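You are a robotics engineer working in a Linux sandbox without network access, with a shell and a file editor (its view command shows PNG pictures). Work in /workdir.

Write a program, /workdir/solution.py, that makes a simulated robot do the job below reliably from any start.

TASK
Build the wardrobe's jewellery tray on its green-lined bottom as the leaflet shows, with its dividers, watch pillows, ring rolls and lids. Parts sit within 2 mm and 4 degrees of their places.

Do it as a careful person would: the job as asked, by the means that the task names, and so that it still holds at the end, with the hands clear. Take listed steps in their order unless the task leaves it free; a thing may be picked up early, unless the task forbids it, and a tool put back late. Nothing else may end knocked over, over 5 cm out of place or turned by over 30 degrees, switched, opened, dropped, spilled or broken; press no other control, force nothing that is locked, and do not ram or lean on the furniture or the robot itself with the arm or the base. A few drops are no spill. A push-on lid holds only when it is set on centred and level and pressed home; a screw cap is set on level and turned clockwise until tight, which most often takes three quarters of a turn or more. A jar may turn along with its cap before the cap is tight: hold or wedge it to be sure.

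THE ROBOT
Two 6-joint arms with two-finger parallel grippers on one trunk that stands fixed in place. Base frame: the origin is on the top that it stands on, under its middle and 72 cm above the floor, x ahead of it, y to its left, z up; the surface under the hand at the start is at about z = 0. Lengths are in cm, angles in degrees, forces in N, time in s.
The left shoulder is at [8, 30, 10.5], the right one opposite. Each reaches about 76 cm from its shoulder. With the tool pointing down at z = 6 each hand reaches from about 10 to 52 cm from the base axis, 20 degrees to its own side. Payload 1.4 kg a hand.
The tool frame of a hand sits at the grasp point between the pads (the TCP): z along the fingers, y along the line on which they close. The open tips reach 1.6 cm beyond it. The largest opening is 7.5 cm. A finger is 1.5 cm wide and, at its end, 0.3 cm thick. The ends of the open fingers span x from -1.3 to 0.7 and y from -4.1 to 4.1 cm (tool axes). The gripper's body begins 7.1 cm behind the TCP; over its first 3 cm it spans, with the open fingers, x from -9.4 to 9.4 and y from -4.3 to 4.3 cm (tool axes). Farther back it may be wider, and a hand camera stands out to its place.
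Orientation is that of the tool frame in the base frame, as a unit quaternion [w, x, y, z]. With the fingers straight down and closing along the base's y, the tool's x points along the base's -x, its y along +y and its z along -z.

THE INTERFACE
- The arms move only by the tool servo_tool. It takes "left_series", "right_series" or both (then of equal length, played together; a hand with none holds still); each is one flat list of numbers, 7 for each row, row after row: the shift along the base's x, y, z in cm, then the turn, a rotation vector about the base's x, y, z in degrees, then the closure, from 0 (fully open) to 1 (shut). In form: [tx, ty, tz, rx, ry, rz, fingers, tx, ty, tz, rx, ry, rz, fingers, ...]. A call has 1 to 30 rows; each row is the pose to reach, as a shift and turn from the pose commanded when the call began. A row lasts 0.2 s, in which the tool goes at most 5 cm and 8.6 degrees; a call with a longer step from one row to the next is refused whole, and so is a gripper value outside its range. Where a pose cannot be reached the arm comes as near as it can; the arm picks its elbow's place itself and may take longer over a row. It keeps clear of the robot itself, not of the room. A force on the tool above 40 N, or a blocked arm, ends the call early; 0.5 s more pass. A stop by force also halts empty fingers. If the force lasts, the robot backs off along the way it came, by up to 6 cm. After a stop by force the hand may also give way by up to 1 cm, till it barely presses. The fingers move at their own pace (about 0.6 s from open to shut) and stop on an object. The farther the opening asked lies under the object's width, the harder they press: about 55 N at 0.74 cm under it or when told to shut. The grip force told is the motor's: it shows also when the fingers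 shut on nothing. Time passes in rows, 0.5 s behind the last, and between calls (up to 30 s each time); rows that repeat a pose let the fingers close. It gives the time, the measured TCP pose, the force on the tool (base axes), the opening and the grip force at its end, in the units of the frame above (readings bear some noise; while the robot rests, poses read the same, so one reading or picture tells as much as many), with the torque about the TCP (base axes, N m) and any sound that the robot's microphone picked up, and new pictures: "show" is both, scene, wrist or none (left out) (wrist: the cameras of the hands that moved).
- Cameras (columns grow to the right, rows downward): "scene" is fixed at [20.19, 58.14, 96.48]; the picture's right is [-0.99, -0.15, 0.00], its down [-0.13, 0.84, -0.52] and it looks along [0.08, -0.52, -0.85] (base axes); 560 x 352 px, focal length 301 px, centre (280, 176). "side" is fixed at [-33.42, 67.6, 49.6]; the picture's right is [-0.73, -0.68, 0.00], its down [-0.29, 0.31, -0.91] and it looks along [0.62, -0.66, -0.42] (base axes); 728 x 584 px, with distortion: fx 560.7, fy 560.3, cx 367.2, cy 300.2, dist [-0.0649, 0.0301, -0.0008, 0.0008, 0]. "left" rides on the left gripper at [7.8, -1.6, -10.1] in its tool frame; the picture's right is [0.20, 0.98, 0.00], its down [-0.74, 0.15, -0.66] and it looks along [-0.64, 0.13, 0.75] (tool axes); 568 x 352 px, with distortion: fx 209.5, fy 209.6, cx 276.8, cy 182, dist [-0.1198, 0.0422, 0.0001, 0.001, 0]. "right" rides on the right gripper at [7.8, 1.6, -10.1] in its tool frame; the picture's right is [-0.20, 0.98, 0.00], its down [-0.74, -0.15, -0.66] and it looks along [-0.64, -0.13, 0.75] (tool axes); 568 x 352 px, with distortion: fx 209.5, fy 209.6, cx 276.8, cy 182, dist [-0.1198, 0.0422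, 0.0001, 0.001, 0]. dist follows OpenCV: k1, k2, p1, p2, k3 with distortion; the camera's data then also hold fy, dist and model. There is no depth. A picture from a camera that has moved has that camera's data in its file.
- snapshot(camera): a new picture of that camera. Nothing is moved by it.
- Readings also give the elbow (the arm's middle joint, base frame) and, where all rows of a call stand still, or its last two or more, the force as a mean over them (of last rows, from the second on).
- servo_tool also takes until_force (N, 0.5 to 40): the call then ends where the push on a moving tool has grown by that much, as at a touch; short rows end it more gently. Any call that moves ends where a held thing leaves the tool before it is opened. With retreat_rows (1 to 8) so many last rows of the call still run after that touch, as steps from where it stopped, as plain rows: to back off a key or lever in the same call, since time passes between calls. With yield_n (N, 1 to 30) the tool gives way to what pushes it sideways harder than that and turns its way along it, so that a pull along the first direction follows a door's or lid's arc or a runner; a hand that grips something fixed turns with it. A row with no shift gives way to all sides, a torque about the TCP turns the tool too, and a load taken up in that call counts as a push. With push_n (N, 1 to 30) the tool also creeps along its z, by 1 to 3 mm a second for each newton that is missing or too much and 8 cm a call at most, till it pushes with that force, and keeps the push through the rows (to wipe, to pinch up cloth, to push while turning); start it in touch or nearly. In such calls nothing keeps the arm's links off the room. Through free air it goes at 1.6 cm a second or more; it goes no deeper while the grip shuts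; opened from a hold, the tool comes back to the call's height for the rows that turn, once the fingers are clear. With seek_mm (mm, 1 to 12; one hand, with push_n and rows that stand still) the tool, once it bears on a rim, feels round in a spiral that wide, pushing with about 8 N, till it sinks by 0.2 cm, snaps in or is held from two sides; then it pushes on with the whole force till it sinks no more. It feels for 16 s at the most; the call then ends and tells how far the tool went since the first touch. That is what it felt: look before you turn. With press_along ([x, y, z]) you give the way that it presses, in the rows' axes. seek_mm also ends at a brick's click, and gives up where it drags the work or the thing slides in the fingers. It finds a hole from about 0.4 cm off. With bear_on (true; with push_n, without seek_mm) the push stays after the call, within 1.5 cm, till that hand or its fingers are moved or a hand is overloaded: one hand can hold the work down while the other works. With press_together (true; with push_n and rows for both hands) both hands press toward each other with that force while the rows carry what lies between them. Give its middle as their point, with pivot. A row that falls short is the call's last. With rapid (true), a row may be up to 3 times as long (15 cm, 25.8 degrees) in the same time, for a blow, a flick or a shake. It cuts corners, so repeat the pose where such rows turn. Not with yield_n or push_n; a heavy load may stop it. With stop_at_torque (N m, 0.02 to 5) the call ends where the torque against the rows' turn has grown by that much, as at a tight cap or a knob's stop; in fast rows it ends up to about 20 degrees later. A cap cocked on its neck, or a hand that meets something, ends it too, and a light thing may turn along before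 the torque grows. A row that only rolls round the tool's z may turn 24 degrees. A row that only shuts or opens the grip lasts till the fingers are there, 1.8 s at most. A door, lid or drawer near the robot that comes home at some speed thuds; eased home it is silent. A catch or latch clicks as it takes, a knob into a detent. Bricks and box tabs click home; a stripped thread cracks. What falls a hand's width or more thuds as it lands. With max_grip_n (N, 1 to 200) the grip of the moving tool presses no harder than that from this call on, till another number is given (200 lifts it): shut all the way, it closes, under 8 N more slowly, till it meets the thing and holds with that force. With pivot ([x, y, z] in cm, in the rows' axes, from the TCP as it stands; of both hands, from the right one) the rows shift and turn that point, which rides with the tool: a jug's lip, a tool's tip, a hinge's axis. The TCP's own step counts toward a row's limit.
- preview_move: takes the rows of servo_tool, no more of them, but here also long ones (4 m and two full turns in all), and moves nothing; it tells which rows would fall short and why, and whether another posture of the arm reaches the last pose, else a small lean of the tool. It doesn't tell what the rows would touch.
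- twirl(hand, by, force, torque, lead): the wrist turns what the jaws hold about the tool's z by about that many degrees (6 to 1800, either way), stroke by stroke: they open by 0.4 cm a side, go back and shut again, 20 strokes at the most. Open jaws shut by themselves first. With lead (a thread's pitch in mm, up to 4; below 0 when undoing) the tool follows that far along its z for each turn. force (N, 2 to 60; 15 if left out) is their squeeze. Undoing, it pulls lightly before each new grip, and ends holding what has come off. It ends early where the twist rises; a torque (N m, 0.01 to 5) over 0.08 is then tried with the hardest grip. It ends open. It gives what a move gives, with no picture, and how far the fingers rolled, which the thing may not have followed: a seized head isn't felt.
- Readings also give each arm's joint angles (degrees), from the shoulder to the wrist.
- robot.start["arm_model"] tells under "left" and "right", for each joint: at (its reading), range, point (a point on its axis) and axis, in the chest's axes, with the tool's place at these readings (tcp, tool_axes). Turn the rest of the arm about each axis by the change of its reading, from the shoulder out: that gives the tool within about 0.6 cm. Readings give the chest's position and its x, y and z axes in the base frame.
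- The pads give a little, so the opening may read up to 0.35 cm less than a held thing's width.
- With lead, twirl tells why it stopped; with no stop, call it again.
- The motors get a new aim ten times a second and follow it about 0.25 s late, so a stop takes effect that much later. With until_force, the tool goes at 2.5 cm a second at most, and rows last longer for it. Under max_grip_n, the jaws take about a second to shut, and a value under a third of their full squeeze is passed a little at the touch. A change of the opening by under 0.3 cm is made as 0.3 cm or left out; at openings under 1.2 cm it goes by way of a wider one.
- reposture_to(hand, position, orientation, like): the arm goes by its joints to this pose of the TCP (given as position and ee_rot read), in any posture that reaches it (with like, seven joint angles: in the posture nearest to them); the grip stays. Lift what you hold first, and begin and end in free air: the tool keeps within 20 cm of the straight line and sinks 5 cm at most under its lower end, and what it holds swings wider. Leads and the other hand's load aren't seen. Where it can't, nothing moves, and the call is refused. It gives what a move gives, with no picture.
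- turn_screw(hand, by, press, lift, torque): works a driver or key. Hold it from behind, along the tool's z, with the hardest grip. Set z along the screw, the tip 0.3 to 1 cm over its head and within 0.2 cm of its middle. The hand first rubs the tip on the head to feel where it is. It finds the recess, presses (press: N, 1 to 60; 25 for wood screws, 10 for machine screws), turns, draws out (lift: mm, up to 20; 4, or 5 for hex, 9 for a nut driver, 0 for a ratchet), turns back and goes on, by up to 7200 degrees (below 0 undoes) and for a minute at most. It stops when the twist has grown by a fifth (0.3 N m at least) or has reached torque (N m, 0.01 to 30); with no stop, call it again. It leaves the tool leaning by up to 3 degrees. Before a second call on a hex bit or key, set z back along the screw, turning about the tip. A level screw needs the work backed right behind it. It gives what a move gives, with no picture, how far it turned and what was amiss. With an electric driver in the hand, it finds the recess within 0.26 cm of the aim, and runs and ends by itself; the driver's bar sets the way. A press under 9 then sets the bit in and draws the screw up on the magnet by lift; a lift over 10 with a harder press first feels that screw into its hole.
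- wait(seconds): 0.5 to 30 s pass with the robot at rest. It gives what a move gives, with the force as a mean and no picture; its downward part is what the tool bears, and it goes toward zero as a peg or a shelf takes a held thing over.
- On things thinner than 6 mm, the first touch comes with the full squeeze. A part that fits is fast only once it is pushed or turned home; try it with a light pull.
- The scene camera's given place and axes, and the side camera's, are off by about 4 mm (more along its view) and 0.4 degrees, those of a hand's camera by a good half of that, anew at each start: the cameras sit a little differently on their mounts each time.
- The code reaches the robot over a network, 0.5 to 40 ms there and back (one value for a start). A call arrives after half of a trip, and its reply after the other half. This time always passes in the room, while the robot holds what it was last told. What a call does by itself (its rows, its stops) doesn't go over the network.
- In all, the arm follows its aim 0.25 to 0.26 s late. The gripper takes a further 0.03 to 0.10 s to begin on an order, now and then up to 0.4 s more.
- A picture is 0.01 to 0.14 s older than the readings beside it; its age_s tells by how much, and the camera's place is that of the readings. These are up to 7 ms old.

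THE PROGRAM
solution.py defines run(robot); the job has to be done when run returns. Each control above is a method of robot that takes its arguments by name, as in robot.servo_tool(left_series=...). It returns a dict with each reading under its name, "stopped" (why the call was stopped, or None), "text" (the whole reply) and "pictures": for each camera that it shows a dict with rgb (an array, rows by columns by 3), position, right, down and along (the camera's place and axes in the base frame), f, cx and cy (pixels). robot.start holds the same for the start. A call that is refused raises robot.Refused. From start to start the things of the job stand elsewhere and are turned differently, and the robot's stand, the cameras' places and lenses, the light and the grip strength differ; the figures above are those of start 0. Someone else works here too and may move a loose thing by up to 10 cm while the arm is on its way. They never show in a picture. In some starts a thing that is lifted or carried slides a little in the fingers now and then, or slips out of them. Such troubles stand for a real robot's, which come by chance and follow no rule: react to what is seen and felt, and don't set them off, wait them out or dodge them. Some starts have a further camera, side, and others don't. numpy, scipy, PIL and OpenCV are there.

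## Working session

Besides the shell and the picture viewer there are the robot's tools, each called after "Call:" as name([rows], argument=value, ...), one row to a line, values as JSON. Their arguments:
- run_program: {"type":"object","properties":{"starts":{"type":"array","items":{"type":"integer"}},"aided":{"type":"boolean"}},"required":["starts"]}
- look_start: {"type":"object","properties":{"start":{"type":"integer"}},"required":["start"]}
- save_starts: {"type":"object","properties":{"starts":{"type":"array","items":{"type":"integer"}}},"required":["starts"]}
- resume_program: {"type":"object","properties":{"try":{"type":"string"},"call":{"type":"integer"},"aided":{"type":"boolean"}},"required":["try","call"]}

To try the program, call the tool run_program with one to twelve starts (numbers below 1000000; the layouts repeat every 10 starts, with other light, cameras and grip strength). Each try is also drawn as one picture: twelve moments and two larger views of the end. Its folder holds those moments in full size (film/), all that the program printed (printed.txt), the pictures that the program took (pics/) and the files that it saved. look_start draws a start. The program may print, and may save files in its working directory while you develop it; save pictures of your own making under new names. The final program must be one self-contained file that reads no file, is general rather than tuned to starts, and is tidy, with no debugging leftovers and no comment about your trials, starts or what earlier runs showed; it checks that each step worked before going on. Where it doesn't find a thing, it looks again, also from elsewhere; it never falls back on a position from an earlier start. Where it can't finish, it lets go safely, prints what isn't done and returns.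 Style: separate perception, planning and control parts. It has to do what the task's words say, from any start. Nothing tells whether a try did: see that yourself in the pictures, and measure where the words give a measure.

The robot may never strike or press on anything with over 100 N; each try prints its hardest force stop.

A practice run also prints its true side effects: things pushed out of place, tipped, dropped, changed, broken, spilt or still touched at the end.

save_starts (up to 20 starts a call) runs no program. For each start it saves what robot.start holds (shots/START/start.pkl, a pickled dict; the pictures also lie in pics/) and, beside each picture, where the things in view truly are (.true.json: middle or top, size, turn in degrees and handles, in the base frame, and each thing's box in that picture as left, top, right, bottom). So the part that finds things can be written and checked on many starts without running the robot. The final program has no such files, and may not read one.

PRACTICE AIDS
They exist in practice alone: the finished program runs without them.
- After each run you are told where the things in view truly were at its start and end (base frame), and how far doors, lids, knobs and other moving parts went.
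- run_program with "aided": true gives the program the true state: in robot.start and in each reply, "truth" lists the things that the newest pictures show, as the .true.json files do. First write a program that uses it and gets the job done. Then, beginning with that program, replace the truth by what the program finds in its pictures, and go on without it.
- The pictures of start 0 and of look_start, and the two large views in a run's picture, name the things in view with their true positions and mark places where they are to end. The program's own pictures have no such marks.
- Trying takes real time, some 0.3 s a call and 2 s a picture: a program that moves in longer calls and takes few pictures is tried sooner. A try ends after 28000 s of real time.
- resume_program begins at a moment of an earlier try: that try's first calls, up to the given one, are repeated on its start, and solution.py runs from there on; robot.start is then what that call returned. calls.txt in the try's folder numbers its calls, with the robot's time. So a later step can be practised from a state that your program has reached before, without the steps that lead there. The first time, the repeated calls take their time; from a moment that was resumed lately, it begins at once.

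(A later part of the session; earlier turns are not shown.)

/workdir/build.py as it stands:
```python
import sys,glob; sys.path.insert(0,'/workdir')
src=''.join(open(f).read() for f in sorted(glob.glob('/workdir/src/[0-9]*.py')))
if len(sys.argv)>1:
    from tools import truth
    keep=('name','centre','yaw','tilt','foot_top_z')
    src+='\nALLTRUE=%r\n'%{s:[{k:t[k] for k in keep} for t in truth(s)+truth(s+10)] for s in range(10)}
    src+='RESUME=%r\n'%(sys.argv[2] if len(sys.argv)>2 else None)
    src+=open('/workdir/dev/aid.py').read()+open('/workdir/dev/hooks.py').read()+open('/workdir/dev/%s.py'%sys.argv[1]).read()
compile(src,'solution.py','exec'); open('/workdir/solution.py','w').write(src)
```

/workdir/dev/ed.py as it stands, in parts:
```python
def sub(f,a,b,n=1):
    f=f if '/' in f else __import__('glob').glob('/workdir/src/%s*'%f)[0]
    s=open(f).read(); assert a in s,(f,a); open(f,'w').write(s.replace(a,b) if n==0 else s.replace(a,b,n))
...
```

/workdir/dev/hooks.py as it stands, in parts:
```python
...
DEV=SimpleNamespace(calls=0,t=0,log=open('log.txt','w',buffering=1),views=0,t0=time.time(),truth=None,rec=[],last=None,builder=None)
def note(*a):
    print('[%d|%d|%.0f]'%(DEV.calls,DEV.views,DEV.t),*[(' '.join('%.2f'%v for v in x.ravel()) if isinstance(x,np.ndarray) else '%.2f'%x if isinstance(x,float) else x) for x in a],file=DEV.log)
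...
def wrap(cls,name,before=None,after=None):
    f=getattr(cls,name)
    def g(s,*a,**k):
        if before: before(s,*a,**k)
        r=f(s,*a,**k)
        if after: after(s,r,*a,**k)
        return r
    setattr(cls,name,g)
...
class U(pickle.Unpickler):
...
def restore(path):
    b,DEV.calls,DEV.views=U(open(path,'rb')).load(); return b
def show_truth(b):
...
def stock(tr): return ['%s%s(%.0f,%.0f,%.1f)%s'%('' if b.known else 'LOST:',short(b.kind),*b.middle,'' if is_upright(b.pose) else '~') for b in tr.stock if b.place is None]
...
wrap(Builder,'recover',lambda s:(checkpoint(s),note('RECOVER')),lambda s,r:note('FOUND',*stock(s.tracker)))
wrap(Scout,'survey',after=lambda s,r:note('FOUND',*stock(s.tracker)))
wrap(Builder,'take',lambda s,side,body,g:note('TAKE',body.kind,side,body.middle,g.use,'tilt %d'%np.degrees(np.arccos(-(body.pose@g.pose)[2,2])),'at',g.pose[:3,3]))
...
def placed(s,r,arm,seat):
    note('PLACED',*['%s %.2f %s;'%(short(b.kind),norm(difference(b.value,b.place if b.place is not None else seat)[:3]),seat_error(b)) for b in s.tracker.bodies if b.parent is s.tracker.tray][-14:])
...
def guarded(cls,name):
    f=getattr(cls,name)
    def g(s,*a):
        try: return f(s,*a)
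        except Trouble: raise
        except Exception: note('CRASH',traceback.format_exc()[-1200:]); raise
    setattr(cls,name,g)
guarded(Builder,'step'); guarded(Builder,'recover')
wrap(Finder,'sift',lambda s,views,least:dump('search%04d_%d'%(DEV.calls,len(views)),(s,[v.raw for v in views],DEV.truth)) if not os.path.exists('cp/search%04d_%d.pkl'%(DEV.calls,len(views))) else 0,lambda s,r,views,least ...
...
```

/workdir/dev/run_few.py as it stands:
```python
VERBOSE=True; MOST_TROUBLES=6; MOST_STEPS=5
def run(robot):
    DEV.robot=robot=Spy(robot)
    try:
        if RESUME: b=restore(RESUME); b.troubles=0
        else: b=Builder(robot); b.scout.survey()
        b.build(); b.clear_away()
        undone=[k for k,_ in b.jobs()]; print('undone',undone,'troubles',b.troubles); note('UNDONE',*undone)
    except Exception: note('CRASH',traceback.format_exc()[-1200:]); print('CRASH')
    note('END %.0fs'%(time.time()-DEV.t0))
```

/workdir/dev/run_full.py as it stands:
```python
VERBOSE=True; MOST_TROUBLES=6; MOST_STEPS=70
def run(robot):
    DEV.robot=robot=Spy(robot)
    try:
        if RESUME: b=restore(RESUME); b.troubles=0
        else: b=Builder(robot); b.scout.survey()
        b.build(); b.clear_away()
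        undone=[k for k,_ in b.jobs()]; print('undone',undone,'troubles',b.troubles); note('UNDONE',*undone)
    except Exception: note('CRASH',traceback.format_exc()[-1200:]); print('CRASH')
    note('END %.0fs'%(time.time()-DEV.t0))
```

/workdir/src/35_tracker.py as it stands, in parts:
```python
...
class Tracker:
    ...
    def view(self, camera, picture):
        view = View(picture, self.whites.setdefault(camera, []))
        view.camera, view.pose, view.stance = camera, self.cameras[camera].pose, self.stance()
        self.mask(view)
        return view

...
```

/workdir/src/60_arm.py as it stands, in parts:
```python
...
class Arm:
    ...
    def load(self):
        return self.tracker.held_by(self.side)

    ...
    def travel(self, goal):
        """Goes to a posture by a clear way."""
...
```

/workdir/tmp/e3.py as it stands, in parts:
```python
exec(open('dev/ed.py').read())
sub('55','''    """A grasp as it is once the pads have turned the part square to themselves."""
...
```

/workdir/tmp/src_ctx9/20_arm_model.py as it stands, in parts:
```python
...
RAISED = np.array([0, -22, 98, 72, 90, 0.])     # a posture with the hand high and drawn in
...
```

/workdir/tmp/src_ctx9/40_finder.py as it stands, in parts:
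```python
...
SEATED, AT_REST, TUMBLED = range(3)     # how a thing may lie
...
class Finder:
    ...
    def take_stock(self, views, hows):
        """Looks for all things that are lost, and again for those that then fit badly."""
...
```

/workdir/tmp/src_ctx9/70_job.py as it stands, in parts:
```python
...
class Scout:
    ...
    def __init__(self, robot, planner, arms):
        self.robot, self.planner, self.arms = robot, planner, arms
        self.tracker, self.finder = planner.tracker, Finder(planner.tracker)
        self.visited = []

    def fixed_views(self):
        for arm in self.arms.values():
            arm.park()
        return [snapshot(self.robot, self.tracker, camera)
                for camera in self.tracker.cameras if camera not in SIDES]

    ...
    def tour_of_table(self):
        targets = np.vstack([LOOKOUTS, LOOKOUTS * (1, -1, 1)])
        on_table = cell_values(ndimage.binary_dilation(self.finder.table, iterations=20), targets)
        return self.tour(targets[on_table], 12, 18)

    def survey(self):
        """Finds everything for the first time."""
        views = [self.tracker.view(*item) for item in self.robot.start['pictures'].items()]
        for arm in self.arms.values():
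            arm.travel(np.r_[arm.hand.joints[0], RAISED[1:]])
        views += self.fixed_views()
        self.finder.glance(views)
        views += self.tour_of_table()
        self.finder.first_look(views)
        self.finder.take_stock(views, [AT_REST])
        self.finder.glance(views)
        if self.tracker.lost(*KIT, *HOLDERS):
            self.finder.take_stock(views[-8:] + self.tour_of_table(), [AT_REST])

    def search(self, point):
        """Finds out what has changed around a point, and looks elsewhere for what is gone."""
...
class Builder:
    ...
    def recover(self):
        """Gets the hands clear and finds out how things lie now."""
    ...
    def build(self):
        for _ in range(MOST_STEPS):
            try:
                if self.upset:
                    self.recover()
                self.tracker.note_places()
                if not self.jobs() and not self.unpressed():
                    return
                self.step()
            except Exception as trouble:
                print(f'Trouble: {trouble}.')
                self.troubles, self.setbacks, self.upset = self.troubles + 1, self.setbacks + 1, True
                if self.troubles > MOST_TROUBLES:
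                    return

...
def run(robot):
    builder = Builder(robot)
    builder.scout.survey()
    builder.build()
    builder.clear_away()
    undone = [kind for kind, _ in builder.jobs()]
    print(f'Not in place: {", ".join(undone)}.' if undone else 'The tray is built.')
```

```bash
cd /workdir && cat > tmp/e.py <<'EOF'
exec(open('dev/ed.py').read())
sub('70',"""        self.visited = []

""","""        self.first_views = [self.tracker.view(*item) for item in robot.start['pictures'].items()]
        self.visited, self.surveyed = [], False

""")
sub('70',"""        views = [self.tracker.view(*item) for item in self.robot.start['pictures'].items()]
        for arm in self.arms.values():
            arm.travel(np.r_[arm.hand.joints[0], RAISED[1:]])
        views += self.fixed_views()
""","""        for arm in self.arms.values():
            arm.travel(np.r_[arm.hand.joints[0], RAISED[1:]])
        views = self.first_views + self.fixed_views()
""")
sub('70',"""            self.finder.take_stock(views[-8:] + self.tour_of_table(), [AT_REST])
""","""            self.finder.take_stock(views[-8:] + self.tour_of_table(), [AT_REST])
        self.surveyed = True
""")
sub('70',"""                if self.upset:
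                    self.recover()
""","""                if not self.scout.surveyed:
                    self.scout.survey()
                if self.upset:
                    self.recover()
""")
sub('70',"""    builder.scout.survey()
    builder.build()
""","""    builder.build()
""")
EOF
python tmp/e.py
sed -i 's/else: b=Builder(robot); b.scout.survey()/else: b=Builder(robot)/' dev/run_full.py dev/run_few.py
python - <<'EOF'
s=open('/workdir/dev/hooks.py').read()
s=s.replace("b,DEV.calls,DEV.views=U(open(path,'rb')).load(); return b","b,DEV.calls,DEV.views=U(open(path,'rb')).load(); b.scout.surveyed=True; return b")
s=s.replace("wrap(Scout,'survey',after=lambda s,r:note('FOUND',*stock(s.tracker)))","wrap(Scout,'survey',after=lambda s,r:(s.first_views.clear(),note('FOUND',*stock(s.tracker))))\nwrap(Builder,'clear_away',after=lambda s,r:(s.scout.fixed_views(),placed(s,r,None,None)))")
s=s.replace("guarded(Builder,'step');","guarded(Scout,'survey'); guarded(Builder,'step');")
open('/workdir/dev/hooks.py','w').write(s)
EOF
cat src/30_pictures.py; python build.py && timeout 300 python dev/t10.py 0 1 2 3 4 5 6 7 8 9 | cut -c1-250
```

```text
# ======================================================================================
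# Perception: pictures
# ======================================================================================

# Colours as shares of the bare table's: brightness L, warmth R - B and tint R + B - 2 G. Each
# row: material; mean and spread of L; for warmth and for tint, value at L = 0, slope and spread.
COLOURS = (
    (TABLE, .9, .25, .03, -.02, .05, 0, 0, .016),
    (WALNUT, .41, .2, .222, .05, .055, -.012, .127, .022),
    (WALNUT, .09, .05, .02, 1.6, .035, -.01, -.1, .022),        # in the shade
    (GREEN, .5, .13, -.036, 0, .035, -.09, -.25, .04),
    (GREEN, .13, .13, .05, -.05, .045, -.11, -.15, .035),       # in the shade
    (PINE, .7, .3, .28, .183, .06, -.071, .015, .025),
    (PINE, 1.15, .13, -.04, .42, .06, -.045, 0, .025),          # in the light
    (RED, .39, .16, .255, .353, .07, .325, .434, .08),
    (RED, .12, .06, .06, 1.7, .05, .12, 1.3, .06),              # in the shade
    (CREAM, .96, .3, .105, .157, .032, -.032, -.005, .016),
    (BRASS, .6, .35, .377, .359, .08, -.053, -.204, .04),
    (UNKNOWN, .18, .13, .035, 0, .035, 0, .02, .018),           # mostly the gripper's black
)

# What each material may be taken for, as pine is for cream where the light falls on it.
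LOOKS = np.eye(UNKNOWN + 1, dtype=np.float32)
LOOKS[[BRASS, CREAM], PINE] = LOOKS[PINE, BRASS] = 1


def material_odds(light, warmth, tint):
    odds = np.zeros(light.shape + (UNKNOWN + 1,), np.float32)
    for material, l0, ls, w0, w1, ws, t0, t1, ts in COLOURS:
        misfit = ((light - l0) / ls) ** 2 + ((warmth - w0 - w1 * light) / ws) ** 2 \
            + ((tint - t0 - t1 * light) / ts) ** 2
        odds[..., material] += np.exp(-.5 * misfit) / (ls * ws * ts)
    return (odds / (odds.sum(2, keepdims=True) + 5)).astype(np.float16)


def sample(image, uv):
    """The image's channels at pixel positions of shape (rows, columns, 2)."""
    parts = [cv2.remap(np.ascontiguousarray(image[..., i:i + 4], np.float32), uv.astype(np.float32),
                       None, cv2.INTER_LINEAR, borderMode=cv2.BORDER_REPLICATE)
             for i in range(0, image.shape[2], 4)]
    return np.dstack(parts)


def camera_pose(picture):
    u, _, v = np.linalg.svd(np.array([picture['right'], picture['down'], picture['along']]).T)
    return pose(picture['position'], u @ v)


class View:
    """A picture with its lens, its pose and, for each pixel, the odds of each material."""

    def __init__(self, picture, whites):
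        self.rgb = picture['rgb']
        self.size = np.array(self.rgb.shape[1::-1])
        self.pose = camera_pose(picture)
        self.focal = np.array([picture['f'], picture.get('fy', picture['f'])], float)
        self.centre = np.array([picture['cx'], picture['cy']]) - .5
        self.distortion = np.array(picture.get('dist', np.zeros(5)), float)
        smooth = cv2.GaussianBlur(self.rgb.astype(np.float32), (0, 0), .6)
        red, green, blue = cv2.split(smooth / self.table_colour(smooth, whites))
        light, warmth = (red + green + blue) / 3, red - blue
        self.light, self.warmth = light.astype(np.float16), warmth.astype(np.float16)
        self.materials = material_odds(light, warmth, red + blue - 2 * green)

    def table_colour(self, image, whites):
        """The bare table's colour: the bluest common grey where the table should be. Its hue
        is pooled with that in the camera's earlier pictures, to which it is added."""
        uv, depth = self.project(grid(np.arange(3, 55, 1.), np.arange(-55, 55, 1.), (0,)))
        u, v = uv[self.inside(uv) & (depth > 1)].astype(int).T
        seen = image[v, u]
        hue = seen / (seen.mean(1, keepdims=True) + 1)
        grey = (seen.mean(1) > 100) & (np.abs(hue - 1) < .11).all(1)
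        if grey.sum() > 60:
            warmth = hue[grey, 0] - hue[grey, 2]
            whites.append(np.median(seen[grey][warmth < np.percentile(warmth, 20) + .04], 0))
        known = np.array(whites or [(180, 180, 180)], np.float32)
        return np.median(known / known.mean(1, keepdims=True), 0) * known[-1].mean()

    def project(self, points):
        local = (points - self.pose[:3, 3]) @ self.pose[:3, :3]
        x, y = np.moveaxis(np.clip(local[..., :2] / np.maximum(local[..., 2:], 1e-3), -3, 3), -1, 0)
        k1, k2, p1, p2, k3 = self.distortion
        r = x * x + y * y
        gain = 1 + r * (k1 + r * (k2 + r * k3))
        bent = np.stack([x * gain + 2 * p1 * x * y + p2 * (r + 2 * x * x),
                         y * gain + 2 * p2 * x * y + p1 * (r + 2 * y * y)], -1)
        return bent * self.focal + self.centre, local[..., 2]

    def rays(self, uv):
        """The rays through pixels, each as long as one unit of depth."""
        lens = np.array([[self.focal[0], 0, self.centre[0]], [0, self.focal[1], self.centre[1]],
                         [0, 0, 1]])
        xy = cv2.undistortPointsIter(np.ascontiguousarray(uv, float).reshape(-1, 1, 2), lens,
                                     self.distortion, None, None, (3, 20, 1e-7)).reshape(-1, 2)
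        return np.c_[xy, np.ones(len(xy))] @ self.pose[:3, :3].T

    def slopes(self, edges):
        """How far edge points move across their edges, in pixels, for a cm along each base axis."""
        return np.stack([((self.project(edges.point + d)[0] - edges.uv) * edges.across).sum(1)
                         for d in 1e-3 * np.eye(3)], 1) / 1e-3

    def inside(self, uv, border=1):
        return ((uv > border) & (uv < self.size - 1 - border)).all(-1)

    def pixels(self, stride):
        """The middles of the squares of a grid over the picture."""
        v, u = np.mgrid[:self.size[1]:stride, :self.size[0]:stride]
        return np.dstack([u, v]) + (stride - 1) / 2

    def hide(self, scene, stride=6):
        """Marks the pixels that the things of a scene cover, and some around them."""
        uv = self.pixels(stride)
        covered = cast(self.pose[:3, 3], self.rays(uv), scene)[2].reshape(uv.shape[:2]) >= 0
        self.clear = ~ndimage.binary_dilation(covered).repeat(stride, 0).repeat(stride, 1)

    def shows(self, points):
        """Whether points are in the picture and not hidden."""
        uv, depth = self.project(points)
        u, v = np.moveaxis(np.clip(uv, 0, self.size - 1).astype(int), -1, 0)
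        return self.inside(uv) & (depth > 2) & self.clear[v, u]


# What a camera may see: placed shapes, and balls (x, y, z, radius) that only hide things.
Scene = namedtuple('Scene', 'things balls')


def alone(shape, T):
    return Scene([(shape, T)], np.zeros((0, 4)))


def cast(origin, rays, scene):
    """What rays meet first: depth, index of the thing, material and normal."""
    count = len(rays)
    depth, normal = np.full(count, 1e4), np.zeros((count, 3))
    thing, material = np.full(count, -1), np.full(count, -1)
    for index, (shape, T) in enumerate(scene.things):
        start, local = apply(inv(T), origin), rays @ T[:3, :3] + 1e-9
        a, b = (shape.low - start) / local, (shape.high - start) / local
        enter, leave = np.minimum(a, b).max(1), np.maximum(a, b).min(1)
        near = np.flatnonzero((enter < leave) & (leave > 0) & (enter < depth))
        for solid in shape.solids if len(near) else ():
            slope = local[near] @ solid.planes[:, :3].T + 1e-12
            reach = -(solid.planes[:, :3] @ start + solid.planes[:, 3]) / slope
            entries = np.where(slope < 0, reach, -1e9)
            enter, leave = entries.max(1), np.where(slope > 0, reach, 1e9).min(1)
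            met = (enter < leave) & (enter > 0) & (enter < depth[near])
            hit = near[met]
            depth[hit], thing[hit], material[hit] = enter[met], index, solid.material
            normal[hit] = 0 if solid.smooth else \
                solid.planes[entries[met].argmax(1), :3] @ T[:3, :3].T
    centres, lengths = scene.balls[:, :3] - origin, (rays ** 2).sum(1)[:, None]
    closest = rays @ centres.T / lengths
    within = (centres ** 2).sum(1) - closest ** 2 * lengths < scene.balls[:, 3] ** 2
    hidden = (within & (closest > 0) & (closest < depth[:, None])).any(1)
    depth[hidden], thing[hidden], material[hidden] = 0, -1, UNKNOWN
    return depth, thing, material, normal


def outline(view, shape, T):
    """Rows of point, step and smoothness along a thing's edges and curved outlines."""
    rows = [np.c_[shape.edges, np.zeros(len(shape.edges))]]
    for solid in shape.solids:
        seen = apply(inv(view.pose) @ T, solid.cloud) if solid.smooth else None
        if seen is not None and seen[:, Z].min() > 1:
            order = cv2.convexHull((seen[:, :2] / seen[:, 2:]).astype(np.float32),
                                   returnPoints=False)[:, 0]
            for a, b in zip(solid.cloud[order], solid.cloud[np.roll(order, -1)]):
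                count = max(1, int(norm(b - a) / .3))
                step = (b - a) / count
                rows.append(np.c_[a + np.outer(np.arange(count) + .5, step),
                                  np.tile([*step, 1], (count, 1))])
    return np.vstack(rows)


def expected_edges(view, scene, count):
    """The edge points of the scene's first things that should show in a view."""
    rows = [np.zeros((0, 10))]
    for index, (shape, T) in enumerate(scene.things[:count]):
        edge = outline(view, shape, T)
        points = apply(T, edge[:, :3])
        uv, depth = view.project(points)
        step = 10 * (view.project(points + .1 * edge[:, 3:6] @ T[:3, :3].T)[0] - uv)
        length = norm(step, axis=1) + 1e-9
        thinned = np.diff(np.floor(np.cumsum(np.minimum(length / 3, 1))), prepend=0) > 0
        keep = (depth > 2) & view.inside(uv, 4) & (length > .2) & thinned
        rows.append(np.c_[np.full(len(uv), index), points, uv, step[:, ::-1] * (-1, 1)
                          / length[:, None], depth, edge[:, 6]][keep])
    rows = np.vstack(rows)
    if not len(rows):
        return None
    owner, uv, across, depth = rows[:, 0].astype(int), rows[:, 4:6], rows[:, 6:8], rows[:, 8]
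    probes = uv[:, None] + np.array([-2.2, -.3, .3, 2.2])[:, None] * across[:, None]
    met, thing, material, normal = [a.reshape(len(rows), 4, *a.shape[1:]) for a in
                                    cast(view.pose[:3, 3], view.rays(probes), scene)]
    slack = np.where(rows[:, 9] > 0, 1.2, .15 + .012 * depth)
    own = ((thing == owner[:, None]) & (np.abs(met - depth[:, None]) < slack[:, None]))[:, 1:3]
    alike = (np.diff(material) == 0) & (np.abs(np.diff(normal, axis=1)).sum(2) < .3)
    shows = own.any(1) & (met[:, 1:3].min(1) > depth - slack) & ~alike[:, 1] \
        & (material != UNKNOWN).all(1)
    lit = (normal[:, ::3, Z] > .7) & (thing[:, ::3] == owner[:, None])
    same = material[:, 0] == material[:, 3]
    worth = np.where(alike[:, 0] & alike[:, 2], 1, .15) * np.where(same & ~lit.any(1), .15, 1) \
        * np.where(rows[:, 3] < .45, .15, 1)
    edges = dict(owner=owner, point=rows[:, 1:4], uv=uv, across=across, depth=depth, worth=worth,
                 material=material[:, ::3], brighter=same * np.diff(lit.astype(int))[:, 0])
    return SimpleNamespace(**{k: v[shows] for k, v in edges.items()}) if shows.any() else None


def edge_scores(view, edges, reach):
    """Looks across each expected edge in steps of half a pixel. Gives for each step how well
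    the picture shows this edge there (0 to 1), and the exact offset at which it does."""
    half = int(2 * reach) + 4
    offsets = np.arange(-half, half + 1) / 2
    line = edges.uv[:, None] + offsets[:, None] * edges.across[:, None]
    along = (edges.across[:, ::-1] * (1, -1))[:, None]
    profile = sum(sample(view.rgb, line + d * along) for d in (-1, 0, 1)) / 3
    slope = norm(profile[:, 3:-1] - profile[:, 1:-3] + .7 * (profile[:, 4:] - profile[:, :-4]),
                 axis=2) / 2.4
    a, b, c = slope[:, 1:-3], slope[:, 2:-2], slope[:, 3:-1]
    odds, rows = sample(view.materials, line) @ LOOKS, np.arange(len(line))
    before, after = (np.where(this[:, None] >= 0, odds[rows, :, this], 1 - odds[rows, :, other])
                     for this, other in (edges.material.T, edges.material.T[::-1]))
    light = profile.sum(2) + 1
    contrast = (light[:, 8:] - light[:, :-8]) / (light[:, 8:] + light[:, :-8])
    score = ((b >= a) & (b > c) & (b > 3.5)) * b / (b + 12) \
        * (.08 + before[:, :-8]) * (.08 + after[:, 8:]) \
        * np.where(contrast * edges.brighter[:, None] < 0, .15, 1)
    peak = np.clip(.25 * (a - c) / np.minimum(a - 2 * b + c, -1e-6), -.5, .5)
    exact = offsets[4:-4] + peak + .39 * contrast       # blur moves edges to their dark side
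    return np.minimum(1, score / .3), exact
0 6s OK lwa:L0 lwa:L0 swa:R0 swa:R0>(16,-50,-76) swa:R10 ldi:L0 ldi:L0 sdi:R0 sdi:R0 rro:R0 rro:R0 wpi:L10 wpi:L20 lli:R0 lli:R0
1 9s OK lwa:R0 lwa:R10 swa:R0 swa:R10 ldi:L0 ldi:L20 sdi:R0 sdi:R0 rro:R0 rro:R0 wpi:L16>(22,38,3) wpi:L0 wpi:L20>(17,4,33) wpi:R10 lli:R0 lli:R0
2 7s OK lwa:L0 lwa:L0>(14,56,-70) lwa:L0 swa:R0 swa:L0 ldi:L0 ldi:L0 sdi:R10 sdi:L10 rro:L0 rro:R30 wpi:L0 wpi:L16>(16,59,-167) wpi:L0 lli:L0 lli:L30
3 6s OK lwa:R0 lwa:L30 swa:R0 swa:R0 ldi:R0 ldi:R0 sdi:R0 sdi:R0 rro:R0 rro:R10 wpi:R0 wpi:R40 lli:R0 lli:R0
4 7s OK lwa:L0 lwa:L0 swa:L0 PULLL[-7.  0.] swa:L30 ldi:L0 ldi:L0 sdi:L0 sdi:L10 rro:L30 rro:R0>(14,-11,13) rro:L0 wpi:L0 wpi:R20>(14,12,4) wpi:L10 lli:L0 lli:L30
5 7s OK lwa:L0 lwa:L0 swa:L10 swa:L10 ldi:L0 ldi:L0 sdi:L10 sdi:L20 rro:R10>(16,0,-92) rro:L0 rro:R30>(17,0,152) rro:L0 wpi:L0 wpi:L30 lli:L0 lli:R0>(17,0,-14) lli:L0
6 9s OK lwa:L0 lwa:L0>HR0>(45,-16,103) lwa:L30 swa:L0 swa:L0 ldi:L0 ldi:L0 sdi:L0 sdi:L0 rro:R0>(14,7,-6) rro:L0 rro:R8>(13,10,165) rro:L0 wpi:L10 wpi:L10 lli:L0 lli:L0
7 9s OK lwa:L0 lwa:L0>(13,55,108) lwa:L0 swa:L0 PULLL[-2.5 -1.5] swa:R0>(12,-4,28) swa:L20 ldi:L0 ldi:L0 sdi:L0 sdi:L10 rro:L0 rro:R0>(15,-2,-79) rro:L0 wpi:L10 wpi:L30>(14,-4,-150) wpi:L10 lli:L0 lli:L40>(13,52,98) lli:L0
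8 9s OK lwa:L0 lwa:L8>(4,10,163) lwa:L0 swa:L0 swa:L0 ldi:L0 ldi:L0 sdi:L0 sdi:L0 rro:R0>(12,0,102) rro:L0 rro:R0>(12,0,102) rro:L0 wpi:L10 wpi:L41>(43,43,-82) wpi:L0 lli:L0 lli:R30
9 10s OK lwa:L0>(41,41,103) lwa:L0 lwa:L0>(41,41,103) lwa:L0 swa:L0 swa:R0>(32,-33,109) swa:R20 ldi:L0 ldi:L0 sdi:L10 sdi:L20 rro:R0>(11,1,-102) rro:L0 rro:R0>(12,5,120) rro:L0 wpi:L0 wpi:L10 lli:L0 lli:R20>(10,4,42) lli:L0
```

```bash
cd /workdir && python build.py run_full && df -h . | tail -1 && du -sh runs
```

```text
/dev/vda        252G   23G   59G  28% /
21G	runs
```

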